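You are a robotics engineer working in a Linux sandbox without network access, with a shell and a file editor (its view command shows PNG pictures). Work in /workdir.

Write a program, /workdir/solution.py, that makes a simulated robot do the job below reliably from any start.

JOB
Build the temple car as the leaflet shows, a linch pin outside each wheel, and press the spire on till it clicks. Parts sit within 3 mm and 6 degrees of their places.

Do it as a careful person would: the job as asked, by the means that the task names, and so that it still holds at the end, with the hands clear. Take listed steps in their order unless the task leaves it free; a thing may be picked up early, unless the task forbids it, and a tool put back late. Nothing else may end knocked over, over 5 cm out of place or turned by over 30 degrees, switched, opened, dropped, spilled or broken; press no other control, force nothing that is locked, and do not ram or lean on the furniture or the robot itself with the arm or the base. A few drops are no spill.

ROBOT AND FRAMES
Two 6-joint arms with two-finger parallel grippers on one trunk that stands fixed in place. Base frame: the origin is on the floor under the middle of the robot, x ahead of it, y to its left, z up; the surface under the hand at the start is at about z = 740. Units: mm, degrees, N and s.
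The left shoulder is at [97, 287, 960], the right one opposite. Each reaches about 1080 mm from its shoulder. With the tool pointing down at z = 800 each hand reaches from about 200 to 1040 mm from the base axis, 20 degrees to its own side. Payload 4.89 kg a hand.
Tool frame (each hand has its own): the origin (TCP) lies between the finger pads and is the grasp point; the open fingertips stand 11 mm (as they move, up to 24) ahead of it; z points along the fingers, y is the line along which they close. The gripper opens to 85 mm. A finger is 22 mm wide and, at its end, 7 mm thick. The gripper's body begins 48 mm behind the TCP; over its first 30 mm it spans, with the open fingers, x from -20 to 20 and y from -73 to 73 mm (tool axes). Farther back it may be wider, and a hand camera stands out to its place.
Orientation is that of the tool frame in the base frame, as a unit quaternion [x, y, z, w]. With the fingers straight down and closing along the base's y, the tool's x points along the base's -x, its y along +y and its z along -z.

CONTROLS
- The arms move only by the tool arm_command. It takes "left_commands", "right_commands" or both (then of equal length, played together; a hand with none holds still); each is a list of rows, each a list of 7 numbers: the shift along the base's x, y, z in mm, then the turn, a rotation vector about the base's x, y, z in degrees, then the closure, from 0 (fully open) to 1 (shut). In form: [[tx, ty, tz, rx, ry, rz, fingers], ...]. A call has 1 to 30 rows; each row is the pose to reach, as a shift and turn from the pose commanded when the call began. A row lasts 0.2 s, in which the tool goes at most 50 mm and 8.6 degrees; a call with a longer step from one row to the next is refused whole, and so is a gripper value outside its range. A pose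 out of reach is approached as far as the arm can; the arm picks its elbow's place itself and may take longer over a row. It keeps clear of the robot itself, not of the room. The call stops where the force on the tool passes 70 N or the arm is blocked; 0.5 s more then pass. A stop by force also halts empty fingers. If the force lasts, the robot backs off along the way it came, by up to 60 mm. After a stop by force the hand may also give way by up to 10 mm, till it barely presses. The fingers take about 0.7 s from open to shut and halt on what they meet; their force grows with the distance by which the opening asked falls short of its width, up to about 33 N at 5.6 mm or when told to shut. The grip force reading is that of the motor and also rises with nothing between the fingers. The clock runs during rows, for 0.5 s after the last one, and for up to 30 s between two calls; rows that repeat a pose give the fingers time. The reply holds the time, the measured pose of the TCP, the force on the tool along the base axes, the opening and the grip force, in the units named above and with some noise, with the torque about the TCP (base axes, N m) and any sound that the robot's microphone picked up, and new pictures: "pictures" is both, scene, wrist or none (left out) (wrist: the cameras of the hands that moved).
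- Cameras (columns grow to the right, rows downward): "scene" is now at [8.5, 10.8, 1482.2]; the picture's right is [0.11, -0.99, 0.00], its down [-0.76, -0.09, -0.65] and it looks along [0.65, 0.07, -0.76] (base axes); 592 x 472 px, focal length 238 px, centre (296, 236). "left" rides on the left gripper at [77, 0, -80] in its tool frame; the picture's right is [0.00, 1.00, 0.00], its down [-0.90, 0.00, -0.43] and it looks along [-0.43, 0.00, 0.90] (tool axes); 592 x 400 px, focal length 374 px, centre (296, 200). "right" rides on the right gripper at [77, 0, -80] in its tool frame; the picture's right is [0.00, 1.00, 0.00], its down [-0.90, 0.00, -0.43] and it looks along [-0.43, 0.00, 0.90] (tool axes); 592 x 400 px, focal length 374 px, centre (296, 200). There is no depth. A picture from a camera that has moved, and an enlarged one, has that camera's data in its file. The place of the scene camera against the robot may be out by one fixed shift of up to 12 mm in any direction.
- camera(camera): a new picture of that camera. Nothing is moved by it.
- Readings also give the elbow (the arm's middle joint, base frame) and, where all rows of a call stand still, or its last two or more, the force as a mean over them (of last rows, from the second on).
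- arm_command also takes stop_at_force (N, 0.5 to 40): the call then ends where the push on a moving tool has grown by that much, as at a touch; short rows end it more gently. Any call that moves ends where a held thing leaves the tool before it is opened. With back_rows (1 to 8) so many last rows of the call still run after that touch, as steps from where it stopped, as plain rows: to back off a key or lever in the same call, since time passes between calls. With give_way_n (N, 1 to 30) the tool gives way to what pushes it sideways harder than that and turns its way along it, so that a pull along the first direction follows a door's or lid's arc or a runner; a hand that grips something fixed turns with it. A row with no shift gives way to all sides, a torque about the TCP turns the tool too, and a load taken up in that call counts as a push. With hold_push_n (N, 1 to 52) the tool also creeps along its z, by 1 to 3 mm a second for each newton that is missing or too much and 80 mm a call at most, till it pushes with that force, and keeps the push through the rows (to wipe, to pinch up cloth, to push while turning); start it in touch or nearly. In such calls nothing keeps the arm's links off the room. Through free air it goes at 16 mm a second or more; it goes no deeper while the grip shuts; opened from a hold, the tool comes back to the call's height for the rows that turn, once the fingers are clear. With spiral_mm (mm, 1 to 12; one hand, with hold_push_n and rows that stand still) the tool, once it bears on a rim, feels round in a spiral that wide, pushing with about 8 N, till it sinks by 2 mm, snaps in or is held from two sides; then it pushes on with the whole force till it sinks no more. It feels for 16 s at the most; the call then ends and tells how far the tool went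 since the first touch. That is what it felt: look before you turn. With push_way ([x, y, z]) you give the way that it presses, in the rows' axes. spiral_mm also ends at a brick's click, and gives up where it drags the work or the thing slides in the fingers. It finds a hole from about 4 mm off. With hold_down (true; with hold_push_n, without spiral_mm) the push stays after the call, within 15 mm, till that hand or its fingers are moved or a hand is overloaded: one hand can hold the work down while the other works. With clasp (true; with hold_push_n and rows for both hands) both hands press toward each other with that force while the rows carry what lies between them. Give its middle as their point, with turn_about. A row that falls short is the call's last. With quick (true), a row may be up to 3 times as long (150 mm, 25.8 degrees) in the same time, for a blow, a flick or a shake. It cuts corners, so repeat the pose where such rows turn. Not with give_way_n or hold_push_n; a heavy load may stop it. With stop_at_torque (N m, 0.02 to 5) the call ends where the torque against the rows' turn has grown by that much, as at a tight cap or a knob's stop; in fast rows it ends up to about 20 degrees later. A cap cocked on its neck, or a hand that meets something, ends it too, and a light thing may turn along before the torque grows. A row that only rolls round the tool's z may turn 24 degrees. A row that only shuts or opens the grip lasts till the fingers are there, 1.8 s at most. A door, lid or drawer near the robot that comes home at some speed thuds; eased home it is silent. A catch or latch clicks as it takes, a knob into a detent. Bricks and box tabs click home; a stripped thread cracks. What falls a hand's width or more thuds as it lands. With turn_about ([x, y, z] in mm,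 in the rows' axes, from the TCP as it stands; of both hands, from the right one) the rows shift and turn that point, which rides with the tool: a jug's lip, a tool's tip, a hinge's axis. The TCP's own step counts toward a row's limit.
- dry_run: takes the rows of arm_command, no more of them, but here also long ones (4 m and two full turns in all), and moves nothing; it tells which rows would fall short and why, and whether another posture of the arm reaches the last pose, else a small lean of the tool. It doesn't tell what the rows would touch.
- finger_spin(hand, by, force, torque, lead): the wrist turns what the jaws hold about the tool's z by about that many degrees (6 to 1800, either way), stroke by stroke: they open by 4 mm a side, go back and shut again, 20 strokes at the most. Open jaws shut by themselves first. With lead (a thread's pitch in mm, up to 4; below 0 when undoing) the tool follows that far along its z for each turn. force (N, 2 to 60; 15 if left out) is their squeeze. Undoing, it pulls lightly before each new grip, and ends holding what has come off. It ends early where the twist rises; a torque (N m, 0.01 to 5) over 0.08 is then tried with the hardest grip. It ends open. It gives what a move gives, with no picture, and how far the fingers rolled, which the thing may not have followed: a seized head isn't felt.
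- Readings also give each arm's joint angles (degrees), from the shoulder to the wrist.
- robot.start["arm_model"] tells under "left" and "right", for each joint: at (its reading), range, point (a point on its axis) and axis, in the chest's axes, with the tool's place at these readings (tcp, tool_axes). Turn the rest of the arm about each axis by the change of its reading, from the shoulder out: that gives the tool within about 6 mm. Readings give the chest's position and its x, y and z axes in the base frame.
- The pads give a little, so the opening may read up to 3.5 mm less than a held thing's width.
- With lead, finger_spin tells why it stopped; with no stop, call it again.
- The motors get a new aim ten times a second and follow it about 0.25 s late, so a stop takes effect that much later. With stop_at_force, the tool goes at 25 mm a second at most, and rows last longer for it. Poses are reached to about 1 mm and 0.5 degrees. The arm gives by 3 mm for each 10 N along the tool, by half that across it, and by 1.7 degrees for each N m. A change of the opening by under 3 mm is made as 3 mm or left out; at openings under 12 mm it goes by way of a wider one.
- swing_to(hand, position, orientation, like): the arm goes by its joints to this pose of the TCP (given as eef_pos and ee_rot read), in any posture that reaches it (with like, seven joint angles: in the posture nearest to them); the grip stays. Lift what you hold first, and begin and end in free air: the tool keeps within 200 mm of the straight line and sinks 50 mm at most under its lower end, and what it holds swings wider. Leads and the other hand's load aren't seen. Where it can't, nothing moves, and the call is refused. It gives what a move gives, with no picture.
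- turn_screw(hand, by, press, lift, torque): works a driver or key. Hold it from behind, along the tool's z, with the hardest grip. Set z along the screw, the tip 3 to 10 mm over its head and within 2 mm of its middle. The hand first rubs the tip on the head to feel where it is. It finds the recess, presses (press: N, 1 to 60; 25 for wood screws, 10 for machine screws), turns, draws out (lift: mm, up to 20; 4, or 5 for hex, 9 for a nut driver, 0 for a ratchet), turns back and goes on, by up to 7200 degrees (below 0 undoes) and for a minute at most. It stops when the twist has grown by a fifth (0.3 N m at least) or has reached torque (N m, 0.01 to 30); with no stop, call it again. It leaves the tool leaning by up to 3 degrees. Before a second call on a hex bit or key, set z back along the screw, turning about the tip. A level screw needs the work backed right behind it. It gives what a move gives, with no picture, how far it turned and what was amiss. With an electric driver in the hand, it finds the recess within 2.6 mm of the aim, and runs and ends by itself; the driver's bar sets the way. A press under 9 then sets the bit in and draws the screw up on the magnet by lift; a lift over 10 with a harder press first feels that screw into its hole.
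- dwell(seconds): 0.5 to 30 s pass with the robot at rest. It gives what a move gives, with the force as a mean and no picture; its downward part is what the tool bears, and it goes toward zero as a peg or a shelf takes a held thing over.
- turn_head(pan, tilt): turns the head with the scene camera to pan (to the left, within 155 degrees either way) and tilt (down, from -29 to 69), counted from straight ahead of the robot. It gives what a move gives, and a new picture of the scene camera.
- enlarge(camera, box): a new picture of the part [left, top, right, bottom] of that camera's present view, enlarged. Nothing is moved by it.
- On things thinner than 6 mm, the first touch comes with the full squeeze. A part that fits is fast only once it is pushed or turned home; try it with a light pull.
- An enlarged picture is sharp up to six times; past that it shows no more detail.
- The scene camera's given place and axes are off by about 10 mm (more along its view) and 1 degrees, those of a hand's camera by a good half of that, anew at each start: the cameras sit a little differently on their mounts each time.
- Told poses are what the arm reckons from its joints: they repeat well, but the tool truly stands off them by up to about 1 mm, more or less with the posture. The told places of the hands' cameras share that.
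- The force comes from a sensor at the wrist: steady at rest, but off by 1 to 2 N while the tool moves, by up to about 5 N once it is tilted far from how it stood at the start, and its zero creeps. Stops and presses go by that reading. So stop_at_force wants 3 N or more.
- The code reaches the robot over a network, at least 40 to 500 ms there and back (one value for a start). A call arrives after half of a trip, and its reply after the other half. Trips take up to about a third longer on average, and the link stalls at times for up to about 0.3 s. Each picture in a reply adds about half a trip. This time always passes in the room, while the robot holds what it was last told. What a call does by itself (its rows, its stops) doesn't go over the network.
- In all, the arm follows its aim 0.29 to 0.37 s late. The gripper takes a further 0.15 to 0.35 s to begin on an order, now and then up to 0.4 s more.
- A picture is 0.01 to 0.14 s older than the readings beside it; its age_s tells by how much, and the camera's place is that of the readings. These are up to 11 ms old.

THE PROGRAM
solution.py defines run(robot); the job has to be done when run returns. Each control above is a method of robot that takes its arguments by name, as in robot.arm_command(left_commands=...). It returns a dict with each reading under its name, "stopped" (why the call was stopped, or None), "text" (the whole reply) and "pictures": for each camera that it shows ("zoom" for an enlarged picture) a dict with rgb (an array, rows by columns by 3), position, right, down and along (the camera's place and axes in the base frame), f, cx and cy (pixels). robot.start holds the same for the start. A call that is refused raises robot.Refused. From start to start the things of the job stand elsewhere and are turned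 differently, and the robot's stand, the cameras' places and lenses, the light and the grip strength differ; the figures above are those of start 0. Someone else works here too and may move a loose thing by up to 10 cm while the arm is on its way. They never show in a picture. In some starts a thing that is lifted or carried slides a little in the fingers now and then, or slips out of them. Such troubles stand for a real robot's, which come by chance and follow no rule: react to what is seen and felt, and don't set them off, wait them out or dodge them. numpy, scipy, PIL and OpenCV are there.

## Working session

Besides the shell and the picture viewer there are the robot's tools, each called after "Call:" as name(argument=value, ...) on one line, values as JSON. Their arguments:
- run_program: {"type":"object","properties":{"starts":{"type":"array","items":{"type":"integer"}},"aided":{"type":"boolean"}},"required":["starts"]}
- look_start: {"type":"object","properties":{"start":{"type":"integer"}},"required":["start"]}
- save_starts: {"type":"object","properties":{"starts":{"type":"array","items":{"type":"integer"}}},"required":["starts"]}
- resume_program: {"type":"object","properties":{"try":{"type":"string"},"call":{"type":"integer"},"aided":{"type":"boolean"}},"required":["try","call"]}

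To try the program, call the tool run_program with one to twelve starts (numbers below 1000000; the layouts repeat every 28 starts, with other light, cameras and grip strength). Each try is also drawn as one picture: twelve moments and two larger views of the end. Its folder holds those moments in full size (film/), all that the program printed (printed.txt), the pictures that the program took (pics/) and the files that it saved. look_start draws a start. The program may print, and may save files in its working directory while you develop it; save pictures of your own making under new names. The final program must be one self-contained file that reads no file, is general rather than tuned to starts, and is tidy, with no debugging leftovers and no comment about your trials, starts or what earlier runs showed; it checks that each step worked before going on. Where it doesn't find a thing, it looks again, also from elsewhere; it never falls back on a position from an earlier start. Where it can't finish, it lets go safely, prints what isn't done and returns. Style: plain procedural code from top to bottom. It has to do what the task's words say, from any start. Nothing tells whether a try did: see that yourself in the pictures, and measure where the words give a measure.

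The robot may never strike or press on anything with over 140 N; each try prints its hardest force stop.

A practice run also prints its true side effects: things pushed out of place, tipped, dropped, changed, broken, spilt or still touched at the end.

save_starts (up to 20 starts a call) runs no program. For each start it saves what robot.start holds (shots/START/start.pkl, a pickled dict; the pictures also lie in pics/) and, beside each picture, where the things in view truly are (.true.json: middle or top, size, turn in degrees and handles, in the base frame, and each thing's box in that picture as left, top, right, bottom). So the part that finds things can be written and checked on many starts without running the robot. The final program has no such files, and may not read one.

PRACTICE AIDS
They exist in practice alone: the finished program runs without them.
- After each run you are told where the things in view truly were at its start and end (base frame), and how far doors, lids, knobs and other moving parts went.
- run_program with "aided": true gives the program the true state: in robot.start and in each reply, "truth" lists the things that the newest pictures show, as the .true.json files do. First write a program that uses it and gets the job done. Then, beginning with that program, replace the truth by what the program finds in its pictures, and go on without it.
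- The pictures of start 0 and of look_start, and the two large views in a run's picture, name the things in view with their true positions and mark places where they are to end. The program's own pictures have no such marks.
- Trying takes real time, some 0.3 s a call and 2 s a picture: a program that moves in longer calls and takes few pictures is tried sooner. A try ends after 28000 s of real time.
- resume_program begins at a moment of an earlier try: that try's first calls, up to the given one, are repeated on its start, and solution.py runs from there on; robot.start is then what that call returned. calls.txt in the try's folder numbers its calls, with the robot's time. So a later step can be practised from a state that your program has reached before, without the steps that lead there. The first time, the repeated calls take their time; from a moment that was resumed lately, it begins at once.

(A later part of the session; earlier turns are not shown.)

```bash
cd /workdir/dev; cat src/60_looking.py src/75_site.py
```

```text
# ---------------------------------------------------------------- looking with the hands' cameras

def hand_view(hand, picture):
    """A hand camera's picture, placed where the arm's readings put the camera."""
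    view = make_view(picture, np.eye(4), S.balance[hand])
    view.tool = pose(view.told[:3, :3] @ CAMERA[:3, :3].T, tool(hand)[:3, 3])
    view.told = view.tool @ CAMERA
    view.T = view.told @ S.fix[hand]
    view.fingers = [Bag(shape=finger_shape(round(width_of(hand), 1)), T=view.tool)]
    KEEP(hand, view)
    return view


def finger_shape(width, made={}):
    if width not in made:
        made[width] = solid([], finger_blocks(width))
    return made[width]


def look(hand, points=None):
    """A new picture; with points, an enlarged one of the part that holds them."""
    if points is None:
        return hand_view(hand, note(S.robot.camera(camera=hand))['pictures'][hand])
    lens = S.lens[hand]
    lens.T = tool(hand) @ CAMERA @ S.fix[hand]
    pixels, size = project(lens, points), np.array(lens.rgb.shape[1::-1])
    half = size * np.clip(((np.ptp(pixels, axis=0) + 24) / size).max(), 1 / 5.8, 1) / 2
    centre = np.clip((pixels.min(0) + pixels.max(0)) / 2, half, size - half)
    box = [int(round(x)) for x in (*(centre - half), *(centre + half))]
    return hand_view(hand, note(S.robot.enlarge(camera=hand, box=box))['pictures']['zoom'])


def outward(hand, place, degrees):
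    """The turn that makes downward fingers point away from the shoulder, for more reach."""
    return turn(np.cross(place - shoulder(hand), Z), degrees)


def vantage(hand, target, yaw, far, lean=10, aside=0):
    """A clear pose in reach from which the camera, on the side of `yaw`, sees the target; or None."""
    blocks, points = blocks_of(hand), thinned(cloud([t for t in S.things if t is not S.held[hand]], target, 600))
    for slant in (0, 15, 30):
        R = outward(hand, target, slant) @ downward(yaw, lean)
        T = shift(target - apply(R @ CAMERA, (aside, -0.06 * far - abs(aside) / 3, far))) @ R
        if reaches(hand, T, 3) and room(hand, T, blocks, points) > 30:
            return T
    return None


def view_of(hand, target, far=260):
    """Takes the camera to where it sees a place, by the shortest turn of the wrist."""
    now = heading(S.aim[hand][:3, 0])
    for extra in (0, 80, 160):
        for yaw in now + np.array([0, 45, -45, 90, -90, 135, -135, 180]):
            T = vantage(hand, target, yaw, far + extra)
            if T is not None:
                travel(hand, T, None if S.held[hand] else FULL_OPENING)
                return look(hand)
    raise Trouble('the %s hand cannot get a view' % hand)


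def nearer_hand(place):
    return 'left' if place[1] > 0 else 'right'


def named(name, state='loose'):
    return [t for t in S.things if t.name == name and t.state == state]


def rest_both():
    for hand in sorted(HANDS, key=lambda h: -S.aim[h][2, 3]):
        if distance(S.aim[hand], rest_pose(hand)) > 10:
            travel(hand, rest_pose(hand), alone=False)


def find_body():
    """Finds table, leaflet and car body in the scene camera's picture, turning the head if need be."""
    for head in (None, (0, 48), (15, 42), (-15, 42)):
        reply = S.robot.camera(camera='scene') if head is None else S.robot.turn_head(pan=head[0], tilt=head[1])
        picture = note(reply)['pictures']['scene']
        view = make_view(picture, np.eye(4), grey_balance(np.asarray(picture['rgb'])))
        KEEP('scene', view)
        try:
            outline_table(view)
        except Trouble:
            continue
        S.things = [find_leaflet([view], S.table.T[:3, 3], 300)]
        discover([view], ['body'])
        del S.things[2:]
        if named('body'):
            return
    survey()
    S.surveys = 0
    if not named('body'):
        raise Trouble('the car body is not found')


def sight_body(hand):
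    """Looks at the body from above, wherever it now stands nearby, and takes its pose from that picture."""
    body = S.body
    for far in (300, 420):
        view = view_of(hand, middle(body), far)
        if not S.calibrated[hand]:
            view.balance = S.balance[hand] = grey_balance(view.rgb)
        known = S.things
        S.things = [t for t in known if t.name == 'leaflet']
        discover([view], ['body'], middle(body), 220)
        found, S.things = named('body'), known
        if found:
            half_turn = turn('z', 180 * (found[0].T[:3, 0] @ body.T[:3, 0] < 0))
            return place_body(levelled(found[0].T @ half_turn))
    raise Trouble('the car body is not where it was seen')


def levelled(T):
    return pose(turn('z', heading(T[:3, 0]))[:3, :3], T[:3, 3])


def place_body(T):
    """Records the body's pose, and with it that of every part on it."""
    S.body.T = T
    for thing in S.things:
        if thing.state == 'mounted':
            thing.T = T @ thing.seat


def touch_deck(hand):
    """The body's pose with the height at which the shut fingers feel its deck; None if they cannot."""
    for y, yaw in [(y, heading(S.aim[hand][:3, 0]) + a) for a in (0, 90, -90, 180) for y in (58, -58)]:
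        T = shift(apply(S.body.T, (0, y, DECK + fingertip(0)))) @ downward(yaw)
        if reaches(hand, shift(0, 0, 45) @ T) and room(hand, T, hand_blocks(0), surroundings(hand, [S.body])) > 15:
            travel(hand, shift(0, 0, 45) @ T, 0)
            touched = feel(hand, [shift(0, 0, 6) @ T], 4) or feel(hand, [shift(0, 0, -8) @ T], 3, 1.5)
            rise = tool(hand)[2, 3] - T[2, 3]
            TRACE('deck', hand, touched, rise, force_on(hand))
            glide(hand, shift(0, 0, 45) @ T, 30, 0)
            return shift(0, 0, rise) @ S.body.T if touched and abs(rise) < 8 else None
    return None


def calibrate(hand):
    """Works out how the camera sits on the hand, from views all round the body and a touch on its deck."""
    for _ in range(3):
        sight_body(hand)
        first = heading(S.aim[hand][:3, 0])
        poses = [vantage(hand, middle(S.body), first + 60 * k, 270, (15, 0, 10)[k % 3], (80, -80)[k % 2])
                 for k in range(6)]
        poses = sorted((T for T in poses if T is not None), key=lambda T: solve_arm(hand, T).joints[5])
        views, fits = [], []
        for T in poses[::1 if solve_arm(hand, S.aim[hand]).joints[5] < 0 else -1]:
            travel(hand, T)
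            view = look(hand)
            found = fit(S.body, [view], level_prior(S.body, 20), reaches=(14, 7))
            found = fit(found, [view], stiffness([10, 10, 10], [2, 2, 5]), reaches=(5, 2.5, 1.2, 0.8))
            TRACE('cal', hand, (found.T[:3, 3] - S.body.T[:3, 3]).round(1), round(found.share, 2))
            if found.share > 0.5:
                views.append(view)
                fits.append(found)
        if len(views) < 3:
            continue
        S.fix[hand], T = solve_mount(views, fits, S.body.T, 3)
        place_body(T)
        touched = touch_deck(hand)
        if touched is not None:
            S.fix[hand], T = solve_mount(views, fits, touched, 0.1)
            place_body(T)
            S.heights.append(T[2, 3])
            S.table.z = float(np.mean(S.heights))
        misses = [np.linalg.norm(apply(v.told @ S.fix[hand] @ inverse(v.T) @ f.T, f.shape.centre) - middle(S.body))
                  for v, f in zip(views, fits)]
        TRACE('fix', hand, S.fix[hand][:3, 3].round(2), np.degrees(rotation_vector(S.fix[hand])).round(2), T[:3, 3].round(2), np.round(misses, 2))
        if max(misses) < 2.5:
            S.calibrated[hand] = True
            return
    raise Trouble('the %s camera could not be calibrated' % hand)


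def survey():
    """Looks over the whole table with both hands, and lists afresh what lies on it."""
    rest_both()
    near = apply(S.table.T, (-S.table.half[0], 0, 0))
    yaw, lean, ahead, aside = ((180, 12, 40, 0), (180, -5, -60, 70), (150, 20, 130, -70))[S.surveys % 3]
    height = max(390, max(apply(t.T, t.shape.skin)[:, 2].max() for t in S.things) - S.table.z + 140)
    views = []
    for row, column in ((0, 1), (0, -1), (1, -1), (1, 1)):
        goals = {}
        for hand in HANDS:
            eye = np.array([near[0] + ahead + 190 * row, near[1] + aside + side(hand) * 310 + column * 155, S.table.z + height])
            for back in range(0, 400, 20):
                R = downward(180 + side(hand) * (180 - yaw), lean - 6 * row - back / 8)
                goals[hand] = shift(eye - (back, 0, 0) - apply(R, CAMERA[:3, 3])) @ R
                if reaches(hand, goals[hand], 3):
                    break
            S.opening[hand] = S.opening[hand] if S.held[hand] else FULL_OPENING
        reply = play({hand: by_joints(hand, S.aim[hand], goals[hand]) for hand in HANDS}, pictures='wrist')
        if reply['stopped']:
            raise Trouble(reply['stopped'])
        views += [hand_view(hand, reply['pictures'][hand]) for hand in HANDS]
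    leaflet = find_leaflet(views, named('leaflet', 'fixed')[0].T[:3, 3] * (1, 1, 0) + S.table.z * Z, 40)
    S.things = [leaflet] + [t for t in S.things if t.state not in ('loose', 'fixed')]
    discover(views, [name for name in RESTS if name != 'body' or not S.body])
    S.surveys += 1
    TRACE('survey', *['\n  %s %s tilt %.0f %.2f' % (t.name, middle(t).round(), angle(t.T[:3, 2], Z), t.share) for t in S.things])


def begin(robot):
    S.robot, S.readings = robot, dict(robot.start)
    S.table, S.things, S.body, S.heights, S.site = Bag(z=740.0), [], None, [], None
    S.slots, S.inspected, S.ready, S.clicked = leaflet_steps(), set(), False, False
    S.lost, S.surveys = [], 0
    S.aim = {hand: tool(hand) for hand in HANDS}
    S.opening = {hand: width_of(hand) for hand in HANDS}
    S.held = {hand: None for hand in HANDS}
    S.fix = {hand: np.eye(4) for hand in HANDS}
    S.calibrated = {hand: False for hand in HANDS}
    S.balance = {hand: np.ones(3, np.float32) for hand in HANDS}
    S.lens = {hand: make_view(robot.start['pictures'][hand], np.eye(4), None) for hand in HANDS}
# ---------------------------------------------------------------- room for the work around the body

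# Half length, half width and lower height of the room, in the body's axes, that the hands need and that it takes.
WORK_ROOM = [(121, 70, 0), (121, 99, 18), (130, 128, 72), (215, 72, 112)]
BODY_ROOM = [(41, 56, 0), (46, 62, 18), (92, 62, 18 + 5), (46, 82, 40)]


def room_points(half_x, half_y):
    return np.stack(np.meshgrid(np.linspace(-half_x, half_x, int(half_x / 3.5)),
                                np.linspace(-half_y, half_y, int(half_y / 3.5)), [0]), -1).reshape(-1, 3)


def site_points():
    """Where nothing may be put down: around the body, and on its way to the site."""
    site = S.body.T if S.site is None else S.site
    return thinned(np.concatenate([apply(between(S.body.T, site, share), room_points(125, 115))
                                   for share in np.linspace(0, 1, 8)]), 10)


def occupancy(things, height, cell=3.0):
    """A map of the table with one bit for each thing, set where it stands higher than this."""
    bits = np.zeros((int(2400 / cell), int(1800 / cell)), np.int64)
    for k, thing in enumerate(things):
        p = apply(thing.T, thing.shape.skin)
        cells = ((p[p[:, 2] > S.table.z + height, :2] + (0, 1200)) / cell).astype(int)
        for step in np.argwhere(np.ones((3, 3))) - 1:
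            bits[cells[:, 1] + step[1], cells[:, 0] + step[0]] |= 1 << k
    return lambda points: int(np.bitwise_or.reduce(bits[((points[:, 1] + 1200) / cell).astype(int), (points[:, 0] / cell).astype(int)]))


def out_of_reach(T):
    """For the body at this pose: the number of places that one hand cannot serve, and that none can."""
    poses = [[T @ slot.seat @ shift(0, 0, out) @ inverse(nominal_hold(slot.name)) for out in (-10, slot.stroke + 30)]
             for slot in S.slots[:4]]
    poses = [[pose(downward(heading(P[:3, 0]))[:3, :3], apply(P, (0, 0, 0))) for P in pair] for pair in poses]
    poses += [[T @ shift(a * POST, 0, z) @ inverse(pose(T[:3, :3])) @ downward(180)] for a, z in ((1, 200), (-1, 200), (0, 360))]
    able = np.array([[all(reaches(hand, P, 3) for P in group) for hand in HANDS] for group in poses])
    return (~able.all(1)).sum(), (~able.any(1)).sum()


def axle_grasps(site):
    """Ways to take the body by an axle and slide it to the site, the best first."""
    found = []
    way = straight(S.body.T, site, 25)
    for a, b in CORNERS:
        for yaw in (0, 180):
            G = shift(a * 72, b * AXLE_OFFSET, AXLE_HEIGHT - 8 + fingertip(14)) @ downward(yaw)
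            without_body = obstacles(middle(S.body), [S.body])
            for hand in HANDS:
                T = S.body.T @ G
                option = assess(hand, [T, shift(0, 0, HOVER) @ T], swept(hand_blocks(14, 28), -HOVER * Z), without_body, 3)
                steps = [assess(hand, [B @ G, T], hand_blocks(14, 28), obstacles(B[:3, 3], [S.body]), 4) for B in way] if option else []
                if option and all(steps):
                    option.in_way = list(dict.fromkeys(option.in_way + [t for step in steps for t in step.in_way]))
                    pull = site[:3, 3] - S.body.T[:3, 3]
                    option.cost += 10 * len(option.in_way) - (T[:3, 3] - S.body.T[:3, 3]) @ pull / (85 * np.linalg.norm(pull) + 1)
                    option.frame = G
                    found.append(option)
    return sorted(found, key=lambda option: option.cost)


def choose_site():
    """Where the body is best built up, with the loose things that are in the way of that."""
    things = [t for t in S.things if t.state in ('loose', 'fixed')]
    fixed = sum(1 << k for k, t in enumerate(things) if t.state == 'fixed')
    maps = {z: occupancy(things, z) for z in {room[2] for room in WORK_ROOM + BODY_ROOM}}
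    work, own = ([(room_points(x, y), maps[z]) for x, y, z in rooms] for rooms in (WORK_ROOM, BODY_ROOM))

    def met(T, rooms):
        bits = 0
        for points, lookup in rooms:
            bits |= lookup(apply(T, points))
        return bits

    sites = [] if S.site is None else [(-5, S.site)]
    sites += [(0, S.body.T)] + [(1.5 + np.hypot(x, y) / 150 + abs(yaw) / 30, shift(x, y, 0) @ S.body.T @ turn('z', yaw))
                                for x in range(-260, 101, 20) for y in range(-200, 201, 20) for yaw in (0, 12, -12, 24, -24)]
    best = None
    for cost, T in sorted(sites, key=lambda site: site[0]):
        if best and cost >= best.cost:
            break
        if not on_table(apply(T, [(x, y, 0) for x in (-115, 115) for y in (-85, 85)]), 25).all():
            continue
        bits = met(T, work)
        if bits & fixed or best and cost + bin(bits).count('1') >= best.cost:
            continue
        one_handed, none = out_of_reach(T)
        cost += 1.2 * one_handed + 50 * none
        if best and cost + bin(bits).count('1') >= best.cost:
            continue
        for B in straight(S.body.T, T, 8)[1:]:
            bits |= met(B, own)
        in_way = [t for k, t in enumerate(things) if bits >> k & 1]
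        if bits & fixed or best and cost + len(in_way) >= best.cost:
            continue
        stay = distance(T, S.body.T) < 6 and turned(T, S.body.T) < 3
        holds_on = [None] if stay else axle_grasps(T)
        if holds_on:
            in_way = list(dict.fromkeys(in_way + ([] if stay else holds_on[0].in_way)))
            if best is None or cost + len(in_way) < best.cost:
                best = Bag(T=T, cost=cost + len(in_way), in_way=in_way, grasp=holds_on[0])
    if best is None:
        raise Trouble('there is no room on the table to build the car')
    return best


def slide_body(option, site):
    """Takes the body by an axle and slides it over the table to the site."""
    hand = option.hand
    sight_body(hand)
    T = S.body.T @ option.frame
    if distance(T, option.T) > 8:
        return
    travel(hand, shift(0, 0, HOVER) @ T, 28)
    review(look(hand), T[:3, 3])
    if not [o for o in axle_grasps(site) if o.hand == hand and distance(o.T, T) < 1 and not o.in_way]:
        return
    if feel(hand, [T], 5) and distance(tool(hand), T) > 2:
        raise Trouble('the fingers met something on the way to the axle')
    set_fingers(hand, 0)
    gripped = abs(width_of(hand) - 13) < 3.5
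    stopped = gripped and feel(hand, [site @ option.frame], 15)
    place_body(levelled(shift(0, 0, T[2, 3] - tool(hand)[2, 3]) @ tool(hand) @ inverse(option.frame)))
    set_fingers(hand, 26)
    glide(hand, shift(0, 0, HOVER) @ S.aim[hand], 15, 0)
    sight_body(hand)
    TRACE('slid', gripped, stopped, S.body.T[:3, 3] - site[:3, 3], turned(S.body.T, site))
    if stopped or not gripped:
        raise Trouble('the body did not slide to its site')


def prepare_site():
    """Clears the room around the body, sliding it where racks, leaflet or reach leave too little."""
    for _ in range(14):
        site = choose_site()
        TRACE('site', site.T[:3, 3] - S.body.T[:3, 3], turned(site.T, S.body.T), site.cost, [t.name for t in site.in_way])
        S.site = site.T
        if site.in_way:
            move_aside(min(site.in_way, key=lambda t: (t.tries, -middle(t)[2])))
        elif site.grasp:
            slide_body(site.grasp, site.T)
            if distance(S.body.T, site.T) < 20:
                S.site = None
        else:
            S.site = None
            return
    raise Trouble('the room around the body could not be cleared')
```

```bash
cd /workdir/dev; cat src/70_handling.py
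```

```text
# ---------------------------------------------------------------- picking up, putting down, handing over

HOVER = 85.0
LEANS = (0, 15, -15, 28, -28)


def obstacles(near, without=()):
    """The things around a place, their surface points, and which thing each point belongs to."""
    things = [t for t in S.things if t not in without and t.state != 'held']
    clouds = [cloud([t], near, 330 if t.name == 'leaflet' or t.T[2, 3] > S.table.z + 60 else 230) for t in things]
    return Bag(things=things, points=np.concatenate(clouds),
               owner=np.repeat(np.arange(len(things)), [len(c) for c in clouds]))


def assess(hand, poses, blocks, around, least=1.5):
    """What it costs to use the room of these blocks at the first pose, and the loose things in the way; or None."""
    arms = [solve_arm(hand, T) for T in poses]
    if not all(reaches(hand, T) for T in poses) or abs(arms[0].joints[5] - arms[-1].joints[5]) > 90:
        return None
    gaps = block_gaps(blocks, apply(inverse(poses[0]), around.points))
    in_way = [around.things[k] for k in np.unique(around.owner[gaps < least])]
    if any(t.state != 'loose' for t in in_way) or arm_gap(hand, poses[0], around.points[::5]) < 12:
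        return None
    spare = min(np.minimum(arm.joints - JOINT_LOW, JOINT_HIGH - arm.joints).min() for arm in arms)
    twist = abs(arms[0].joints[5] - solve_arm(hand, S.aim[hand]).joints[5])
    gap, stretch = gaps.min(initial=40), ramp(arms[0].joints[2], 60, 15)
    return Bag(hand=hand, T=poses[0], in_way=in_way, gap=gap,
               cost=10 * len(in_way) + 12 / (1 + max(least, gap)) + 3 / (1 + spare) + stretch + twist / 250)


def spins_for(T, tool_z, rolls=(0,), step=15):
    """Turns about a part's z: all round for a tool along that axis, else those that bring the fingers down."""
    if abs(tool_z[2]) > 0.7:
        return [(spin, 0) for spin in range(0, 360, step)]
    return [(heading(-T[2, :3]) - heading(tool_z) + roll, roll) for roll in rolls]


def nominal_hold(name, lean=0):
    """How a part sits in the fingers for mounting."""
    held = GRIPS[name][0]
    return inverse(held.frame @ turn('y', lean) @ shift(0, 0, held.depth - fingertip(held.width)))


def opening_for(width, play=11):
    return min(FULL_OPENING, max(width + play, 13))


def grasps(thing, hand, uses, leans=(0,)):
    """Workable ways for a hand to pick a thing up with a grip of these uses, the best first."""
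    around, found = obstacles(middle(thing), [thing]), []
    for lean in leans:
        if any(option.cost < 3 + abs(lean) / 7 for option in found):
            break
        step = 15 if not lean else 90 if thing.name == 'canopy' else 30
        for T in [thing.T, thing.T @ turn('x', 180)][:1 + (thing.name == 'wheel')]:
            for held in [g for g in GRIPS[thing.name] if g.use in uses]:
                for spin, roll in spins_for(T, held.frame[:3, 2], (0, 12, -12, 25, -25), step):
                    C = T @ turn('z', spin) @ held.frame @ turn('y', lean)
                    option = C[2, 2] < -0.8 and grasp_at(thing, hand, held, C, around)
                    if option:
                        option.hold, option.lean = inverse(option.T) @ T, lean
                        hidden = apply(option.hold, thing.shape.centre)[0] < -8
                        option.cost += abs(lean) / 7 + abs(roll) / 12 + 1.5 * (held.use == 'spare') + 0.5 * hidden
                        found.append(option)
    return sorted(found, key=lambda option: option.cost)


def grasp_at(thing, hand, held, C, around):
    """The grasp at a contact frame, as deep and as wide open as the table and the neighbours allow."""
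    if not reaches(hand, C @ shift(0, 0, held.depth - fingertip(held.width)), -3):
        return None
    best, floor = None, S.table.z + (DECK + 0.5) * on_deck(thing)
    for play in (11, 7):
        opening = opening_for(held.width, play)
        fingers = finger_blocks(held.width + 2.5, opening)
        for less in np.arange(0, max(held.depth - 2.4, 0.1), 0.5):
            T = C @ shift(0, 0, held.depth - less - fingertip(held.width))
            if apply(T, block_corners(fingers))[:, 2].min() > floor + 1.4 \
                    and block_gap(fingers, apply(inverse(T) @ thing.T, thing.shape.skin)) > 0.2:
                blocks = swept(hand_blocks(held.width, opening), -HOVER * Z)
                option = assess(hand, [T, T @ shift(0, 0, -HOVER)], blocks, around)
                if option and (best is None or option.cost + 0.6 < best.cost):
                    best = option
                    best.cost += 0.2 * less + 0.6 * (play < 11)
                    best.thing, best.grip, best.opening = thing, held, opening
                break
        if best and best.gap > 6:
            break
    return best


def holds(hand):
    """Whether the fingers are still on the thing that they took."""
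    return S.held[hand] is not None and abs(width_of(hand) + 1 - S.held[hand].width) < 3.5


def require_hold(hand):
    if not holds(hand):
        raise Trouble('the %s has slipped out of the fingers' % S.held[hand].name)


def check_load(hand, eye=None):
    """Measures how the held thing sits in the fingers, with their own camera or that of the other hand."""
    thing, eye = S.held[hand], eye or hand
    require_hold(hand)
    corners = block_corners(load_block(thing.hold, thing.shape) + (-9, -5, -5, 9, 5, 12, 0))
    view = look(eye, apply(tool(hand), corners))
    require_hold(hand)
    view.fingers += [Bag(shape=finger_shape(round(width_of(hand), 1)), T=tool(hand))] * (eye != hand)
    frame, others = view.tool if eye == hand else tool(hand), [t for t in S.things if t is not thing]
    thing.T = frame @ thing.hold
    if len(visible_edges(view, thing, others).points) < 35:
        return
    down = -frame[2, :3] * (1, 0, 1)
    prior = stiffness([0.7 + 2 * abs(down[0]), 0.5 + (eye != hand), 2.5], [0.5, 2, 2], frame[:3, :3])
    best = fit(thing, [view], prior, others, (4, 2, 1, 0.6))
    slides = [shift(far * way) for far in (5, 10, 16) for way in ([Z, down] if down[2] < 0.9 else [Z])]
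    rivals = [(slide, 0.7) for slide in slides + [about(18 * Z, turn('y', a)) for a in (10, -10)]]
    rivals += [(slide, 0.4) for slide in (shift(5 * X), shift(-5 * X), about(18 * Z, turn('y', 22)), about(18 * Z, turn('y', -22)))]
    for slide, needed in rivals:
        if best.share < needed:
            rival = fit(Bag(shape=thing.shape, T=frame @ slide @ thing.hold), [view], prior, others, (4, 2, 1, 0.6))
            if rival.share > max(0.55, best.share + 0.12) and rival.share * rival.count > best.share * best.count:
                best = rival
    TRACE('load', hand, eye, thing.name, 'share', best.share, best.count, 'moved', (middle(best) - middle(thing)) @ frame[:3, :3], np.degrees(rotation_vector(best.T @ inverse(thing.T))) @ frame[:3, :3], 'w', width_of(hand))
    if best.share < 0.33:
        thing.doubtful = True
        raise Trouble('the %s is not seen in the fingers' % thing.name)
    thing.T, thing.hold = best.T, inverse(frame) @ best.T


def close_on(hand, thing, hold, width):
    set_fingers(hand, 0)
    if abs(width_of(hand) + 1 - width) > 3.5:
        felt = width_of(hand)
        set_fingers(hand, opening_for(max(felt, width)))
        raise Trouble('the fingers shut to %.0f mm on the %s' % (felt, thing.name))
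    thing.state, thing.hold, thing.width, thing.doubtful = 'held', hold, width_of(hand) + 1, False
    S.held[hand] = thing


def let_go(hand, state, play=9, rise=60):
    """Opens the fingers and draws them back."""
    thing, S.held[hand] = S.held[hand], None
    thing.state = state
    set_fingers(hand, opening_for(width_of(hand), play))
    glide(hand, S.aim[hand] @ shift(0, 0, -rise), 12, 1)


def pick(option):
    """Goes to a thing, looks at it again and picks it up. Tells whether it was still as planned."""
    hand, thing = option.hand, option.thing
    for _ in range(3):
        travel(hand, option.T @ shift(0, 0, -HOVER), option.opening)
        review(look(hand), middle(thing))
        options = [o for o in grasps(thing, hand, (option.grip.use,), (option.lean,)) if not o.in_way]
        if not options or thing not in S.things:
            return False
        hover = option.T
        option = min(options, key=lambda o: o.cost + turned(o.T, hover) / 30)
        if distance(option.T, hover) < 15 and turned(option.T, hover) < 17:
            break
    TRACE('pick', hand, thing.name, middle(thing).round(1), option.grip.use, 'gap', option.gap, 'open', option.opening, 'yaw', heading(option.T[:3, 0]), 'slant', angle(option.T[:3, 2], -Z))
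    thing.tries += 1
    S.opening[hand] = option.opening
    if feel(hand, [option.T @ shift(0, 0, -55), option.T], 5) and distance(tool(hand), option.T) > 2:
        raise Trouble('the fingers met something on the way to the %s' % thing.name)
    close_on(hand, thing, option.hold, option.grip.width)
    glide(hand, shift(0, 0, 40) @ S.aim[hand], 8)
    check_load(hand)
    return True


def free_places(thing, radius, hand, also_for):
    """Places on the table with room around them, outside the car's site and in reach; the best first."""
    grid = np.stack(np.meshgrid(np.arange(400, 950, 15.0), np.arange(-620, 621, 20.0), [S.table.z]), -1).reshape(-1, 3)
    grid = grid[on_table(grid, radius + 25)]
    able = {h: np.array([reaches(h, shift(place + 130 * Z) @ downward(180), 8) for place in grid]) for h in HANDS}
    taken = thinned(cloud([t for t in S.things if t is not thing]) * (1, 1, 0))
    space = cKDTree(taken[:, :2]).query(grid[:, :2])[0] - radius
    clear = cKDTree(site_points()[:, :2]).query(grid[:, :2])[0] - radius
    cost = np.linalg.norm(grid - middle(thing), axis=1) / 150 + 4 * ramp(space, 45, 10) + ramp(clear, 40, 10)
    cost += 2 * ~on_table(grid, 90)
    if also_for:
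        cost += ~able[also_for] * np.linalg.norm(grid - shoulder(also_for), axis=1) / 25
    return [grid[k] for k in np.argsort(cost) if able[hand][k] and space[k] > 10 and clear[k] > 5]


def rest_tilt(name, T):
    """Of the tilts at which a thing rests as it should, the one nearest to that of T."""
    now = angle(T[:3, 2], Z)
    return min([tilt for tilt, _ in RESTS[name]] + [180] * (name == 'wheel'), key=lambda tilt: abs(tilt - now))


def set_down_pose(hand, also_for):
    """A pose for the held thing at a free place: at rest, or else so that it topples to rest."""
    thing = S.held[hand]
    hands = hand_blocks(thing.width - 1, opening_for(thing.width))
    margins = np.repeat([1] * 8 + [10] * (len(hands) - 8), 8)
    postures = []
    for lean in np.arange(-60, 61, 1.5):
        R = downward(0, lean) @ shift(-apply(thing.hold, thing.shape.centre))
        skin = apply(R @ thing.hold, thing.shape.skin)
        lowest = min(skin[:, 2].min(), (apply(R, block_corners(hands))[:, 2] - margins).min())
        miss = abs(angle((R @ thing.hold)[:3, 2], Z) - rest_tilt(thing.name, R @ thing.hold))
        postures.append(Bag(R=shift(0, 0, -lowest) @ R, lean=lean, radius=np.hypot(*skin.T[:2]).max(),
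                            cost=miss + (skin[:, 2].min() - lowest) / 2 + abs(lean - 1) / 10))
    for limit in (60, 45, 0):
        posture = min((p for p in postures if abs(p.lean) <= limit), key=lambda p: p.cost)
        for place in free_places(thing, posture.radius, hand, also_for)[:150]:
            around = obstacles(place)
            poses = [shift(place) @ turn('z', yaw) @ posture.R for yaw in range(0, 360, 30)]
            options = [assess(hand, [T, T @ shift(0, 0, -HOVER)], swept(hands, -HOVER * Z), around, 6) for T in poses]
            options = [o for o in options if o and not o.in_way]
            if options:
                return min(options, key=lambda o: o.cost).T @ thing.hold
    raise Trouble('there is no free place for the %s' % thing.name)


def put_down(hand, also_for=None):
    """Sets the held thing down at a free place, if need be one that another hand reaches too."""
    thing = S.held[hand]
    place = set_down_pose(hand, also_for)
    TRACE('put down', thing.name, place[:3, 3])
    travel(hand, shift(0, 0, 45) @ place @ inverse(thing.hold))
    if not thing.doubtful:
        check_load(hand)
    T = place @ inverse(thing.hold)
    feel(hand, [shift(0, 0, 5) @ T], 4) or feel(hand, [shift(0, 0, -0.5) @ T], 3, 2)
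    require_hold(hand)
    tilt = rest_tilt(thing.name, thing.T)
    thing.T = resting(thing.name, tilt, heading(thing.T[:3, 2] if tilt % 180 else thing.T[:3, 0]), middle(thing), S.table.z)
    let_go(hand, 'loose')
    review(look(hand), middle(thing), 60)


def shove_from(thing, hand, R, push, around):
    """The shut fingers, with axes R, set down behind a thing so that they can push it this way; or None."""
    own, way = thinned(cloud([thing]), 2.5), unit(push)
    fingers, descent = finger_blocks(0), swept(hand_blocks(0), -HOVER * Z)
    height = S.table.z + 2.5 - apply(R, block_corners(fingers))[:, 2].min()
    steps = np.outer(np.linspace(0, 1, 5), push @ R[:3, :3])
    blocks = np.concatenate([descent] + [hand_blocks(0) + np.r_[step, step, 0] for step in steps])
    for aside in (0, 7, -7, 13, -13):
        T = shift(*(middle(thing) + aside * np.cross(Z, way) - apply(R, fingertip(0) * Z))[:2], height) @ R
        if reaches(hand, T) and block_gap(fingers, apply(inverse(T), own)) == 0:
            while block_gap(descent, apply(inverse(T), own)) < 3:
                T = shift(-2 * way) @ T
            option = assess(hand, [T, T @ shift(0, 0, -HOVER), shift(push) @ T], blocks, around)
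            if option:
                option.cost += abs(aside) / 6
                option.thing, option.push = thing, push
                return option
    return None


def best_shove(thing, length=43):
    """The best way to push a thing further into the open, or into reach; or None."""
    around, own, centre, plans = obstacles(middle(thing), [thing]), cloud([thing]), middle(thing), []
    low = cKDTree(np.r_[around.points[around.points[:, 2] < own[:, 2].max() + 2], [-1e4 * Z]])
    for course in range(0, 360, 15):
        push = length * turn('z', course)[:3, 0]
        gaps = [min(40, low.query(own + share * push)[0].min()) for share in (0, 0.15, 0.4, 0.9)]
        if min(gaps) > min(gaps[0], 3) - 1.2 and on_table(centre + push, thing.shape.radius + 15):
            for hand in HANDS:
                out = (centre - shoulder(hand)) * (1, 1, 0)
                gain = gaps[-1] / 8 - push @ unit(out) / 6 * (np.linalg.norm(out) > 860)
                plans += [(slant / 15 - gain, hand, R, push) for slant in (0, 25, 42) for yaw in range(0, 360, 90)
                          for R in [outward(hand, centre, slant) @ downward(course + yaw)]
                          if reaches(hand, shift(centre - push / 3) @ R @ shift(0, 0, -fingertip(0)))]
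    best = None
    for cost, hand, R, push in sorted(plans, key=lambda plan: plan[0])[thing.tries % 3::3]:
        if best and cost + 2.5 > best.cost:
            break
        option = shove_from(thing, hand, R, push, around)
        if option and (best is None or option.cost + cost < best.cost):
            best = option
            best.cost += cost
    return best


def shove(option):
    hand, thing = option.hand, option.thing
    travel(hand, option.T @ shift(0, 0, -HOVER), 30)
    planned = middle(thing)
    review(look(hand), planned)
    if thing not in S.things or np.linalg.norm(middle(thing) - planned) > 1.5:
        return
    TRACE('shove', hand, thing.name, planned, option.push)
    thing.tries += 1
    set_fingers(hand, 0)
    if not feel(hand, [option.T], 5):
        feel(hand, [shift(option.push) @ option.T], 6)
    travelled = (tool(hand) - option.T)[:3, 3] * (1, 1, 0)
    feel(hand, [shift(-0.08 * option.push) @ S.aim[hand]], 8)
    glide(hand, S.aim[hand] @ shift(0, 0, -HOVER), 12, 1)
    set_fingers(hand, 50)
    thing.T = shift(travelled) @ thing.T
    review(look(hand), middle(thing))


def move_aside(thing, also_for=None, depth=0):
    """Takes a thing to a free place with any grip, or shoves it; but first moves what is in the way of that."""
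    options = [o for hand in HANDS for o in grasps(thing, hand, ('mount', 'give', 'spare'), LEANS)[:1]]
    if (not options or thing.tries % 4 == 3) and not on_deck(thing):
        options = [o for o in [best_shove(thing)] if o] or options
    TRACE('move aside', thing.name, middle(thing).round(), len(options))
    if not options or depth > 2:
        thing.tries += 1
        raise Trouble('the %s cannot be got at where it lies' % thing.name)
    option = min(options, key=lambda o: o.cost)
    if option.in_way:
        move_aside(min(option.in_way, key=lambda t: t.tries), None, depth + 1)
    elif hasattr(option, 'push'):
        shove(option)
    elif pick(option):
        put_down(option.hand, also_for)


def meetings(giver):
    """Poses of both hands in which the other one can take the held thing by its mounting grip, the best first."""
    thing, taker = S.held[giver], other(giver)
    held = GRIPS[thing.name][0]
    opening = opening_for(held.width, 14)
    giving = swept(hand_blocks(thing.width - 1, opening_for(thing.width)), -50 * Z)
    taking = swept(hand_blocks(held.width, opening), -60 * Z)
    giver_skin = skin_points(Bag(lathes=[], blocks=giving), 3)
    across = heading(apply(inverse(thing.hold), Y) - inverse(thing.hold)[:3, 3])
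    pairs = []
    for flip in [np.eye(4), turn('x', 180)][:1 + (thing.name == 'wheel')]:
        for spin in range(0, 360, 90):
            M = thing.hold @ turn('z', across + spin) @ flip @ held.frame @ shift(0, 0, held.depth - fingertip(held.width))
            if block_gap(taking, apply(inverse(M), giver_skin)) > 2:
                pairs.append((M, inverse(M) @ thing.hold @ turn('z', across + spin) @ flip))
    points = thinned(cloud([t for t in S.things if t is not thing]), 10)
    car = cKDTree(cloud([S.body])[::9, :2])
    places = [np.array([x, y, S.table.z + z]) for z in (70, 100, 135, 180, 240) for x in range(460, 800, 55) for y in range(-270, 271, 60)]
    places = sorted((p for p in places if on_table(p, 50)), key=lambda p: p[2] / 40 + abs(p[1]) / 200 + abs(p[0] - 600) / 200
                    + 2 * ramp(car.query(p[:2])[0], 70, 20) + 1.5 * (not on_table(p, 110)))
    for place in places:
        found = []
        for M, hold in pairs:
            down, over = unit(Z + M[:3, 2]), unit(Z - M[:3, 2])
            for yaw in (0, 25, -25):
                level = np.c_[-side(giver) * Y, -Z, side(giver) * X]
                G = pose(turn('z', yaw)[:3, :3] @ level @ np.c_[over, down, np.cross(over, down)].T)
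                G = shift(place - apply(G @ thing.hold, thing.shape.centre)) @ G
                poses = [(giver, G, giving), (taker, G @ M, taking)]
                if all(reaches(h, P, 8) for h, T, _ in poses for P in (T, T @ shift(0, 0, -60))) \
                        and all(room(h, T, blocks, points) > 22 for h, T, blocks in poses):
                    twist = abs(solve_arm(taker, G @ M).joints[5]) / 200
                    found.append(Bag(giver=G, taker=G @ M, hold=hold, opening=opening, cost=abs(yaw) / 25 + twist))
        if found:
            return min(found, key=lambda meeting: meeting.cost)
    raise Trouble('there is no room to hand the %s over' % thing.name)


def hand_over(giver):
    """Turns the held thing for mounting, by passing it to the other hand."""
    thing, taker = S.held[giver], other(giver)
    meeting = meetings(giver)
    TRACE('meeting', giver, meeting.giver[:3, 3].round(), meeting.giver[:3, 0], meeting.taker[:3, 0])
    relative = inverse(meeting.giver @ thing.hold) @ meeting.taker
    travel(giver, meeting.giver)
    check_load(giver)
    travel(taker, thing.T @ relative @ shift(0, 0, -60), meeting.opening, alone=False)
    check_load(giver, taker)
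    goal = thing.T @ relative
    if feel(taker, [goal @ shift(0, 0, -35), goal], 5) and distance(tool(taker), goal) > 2.5:
        raise Trouble('the hands met while handing the %s over' % thing.name)
    close_on(taker, thing, meeting.hold, GRIPS[thing.name][0].width)
    let_go(giver, 'held', 11, 50)
    check_load(taker)
```

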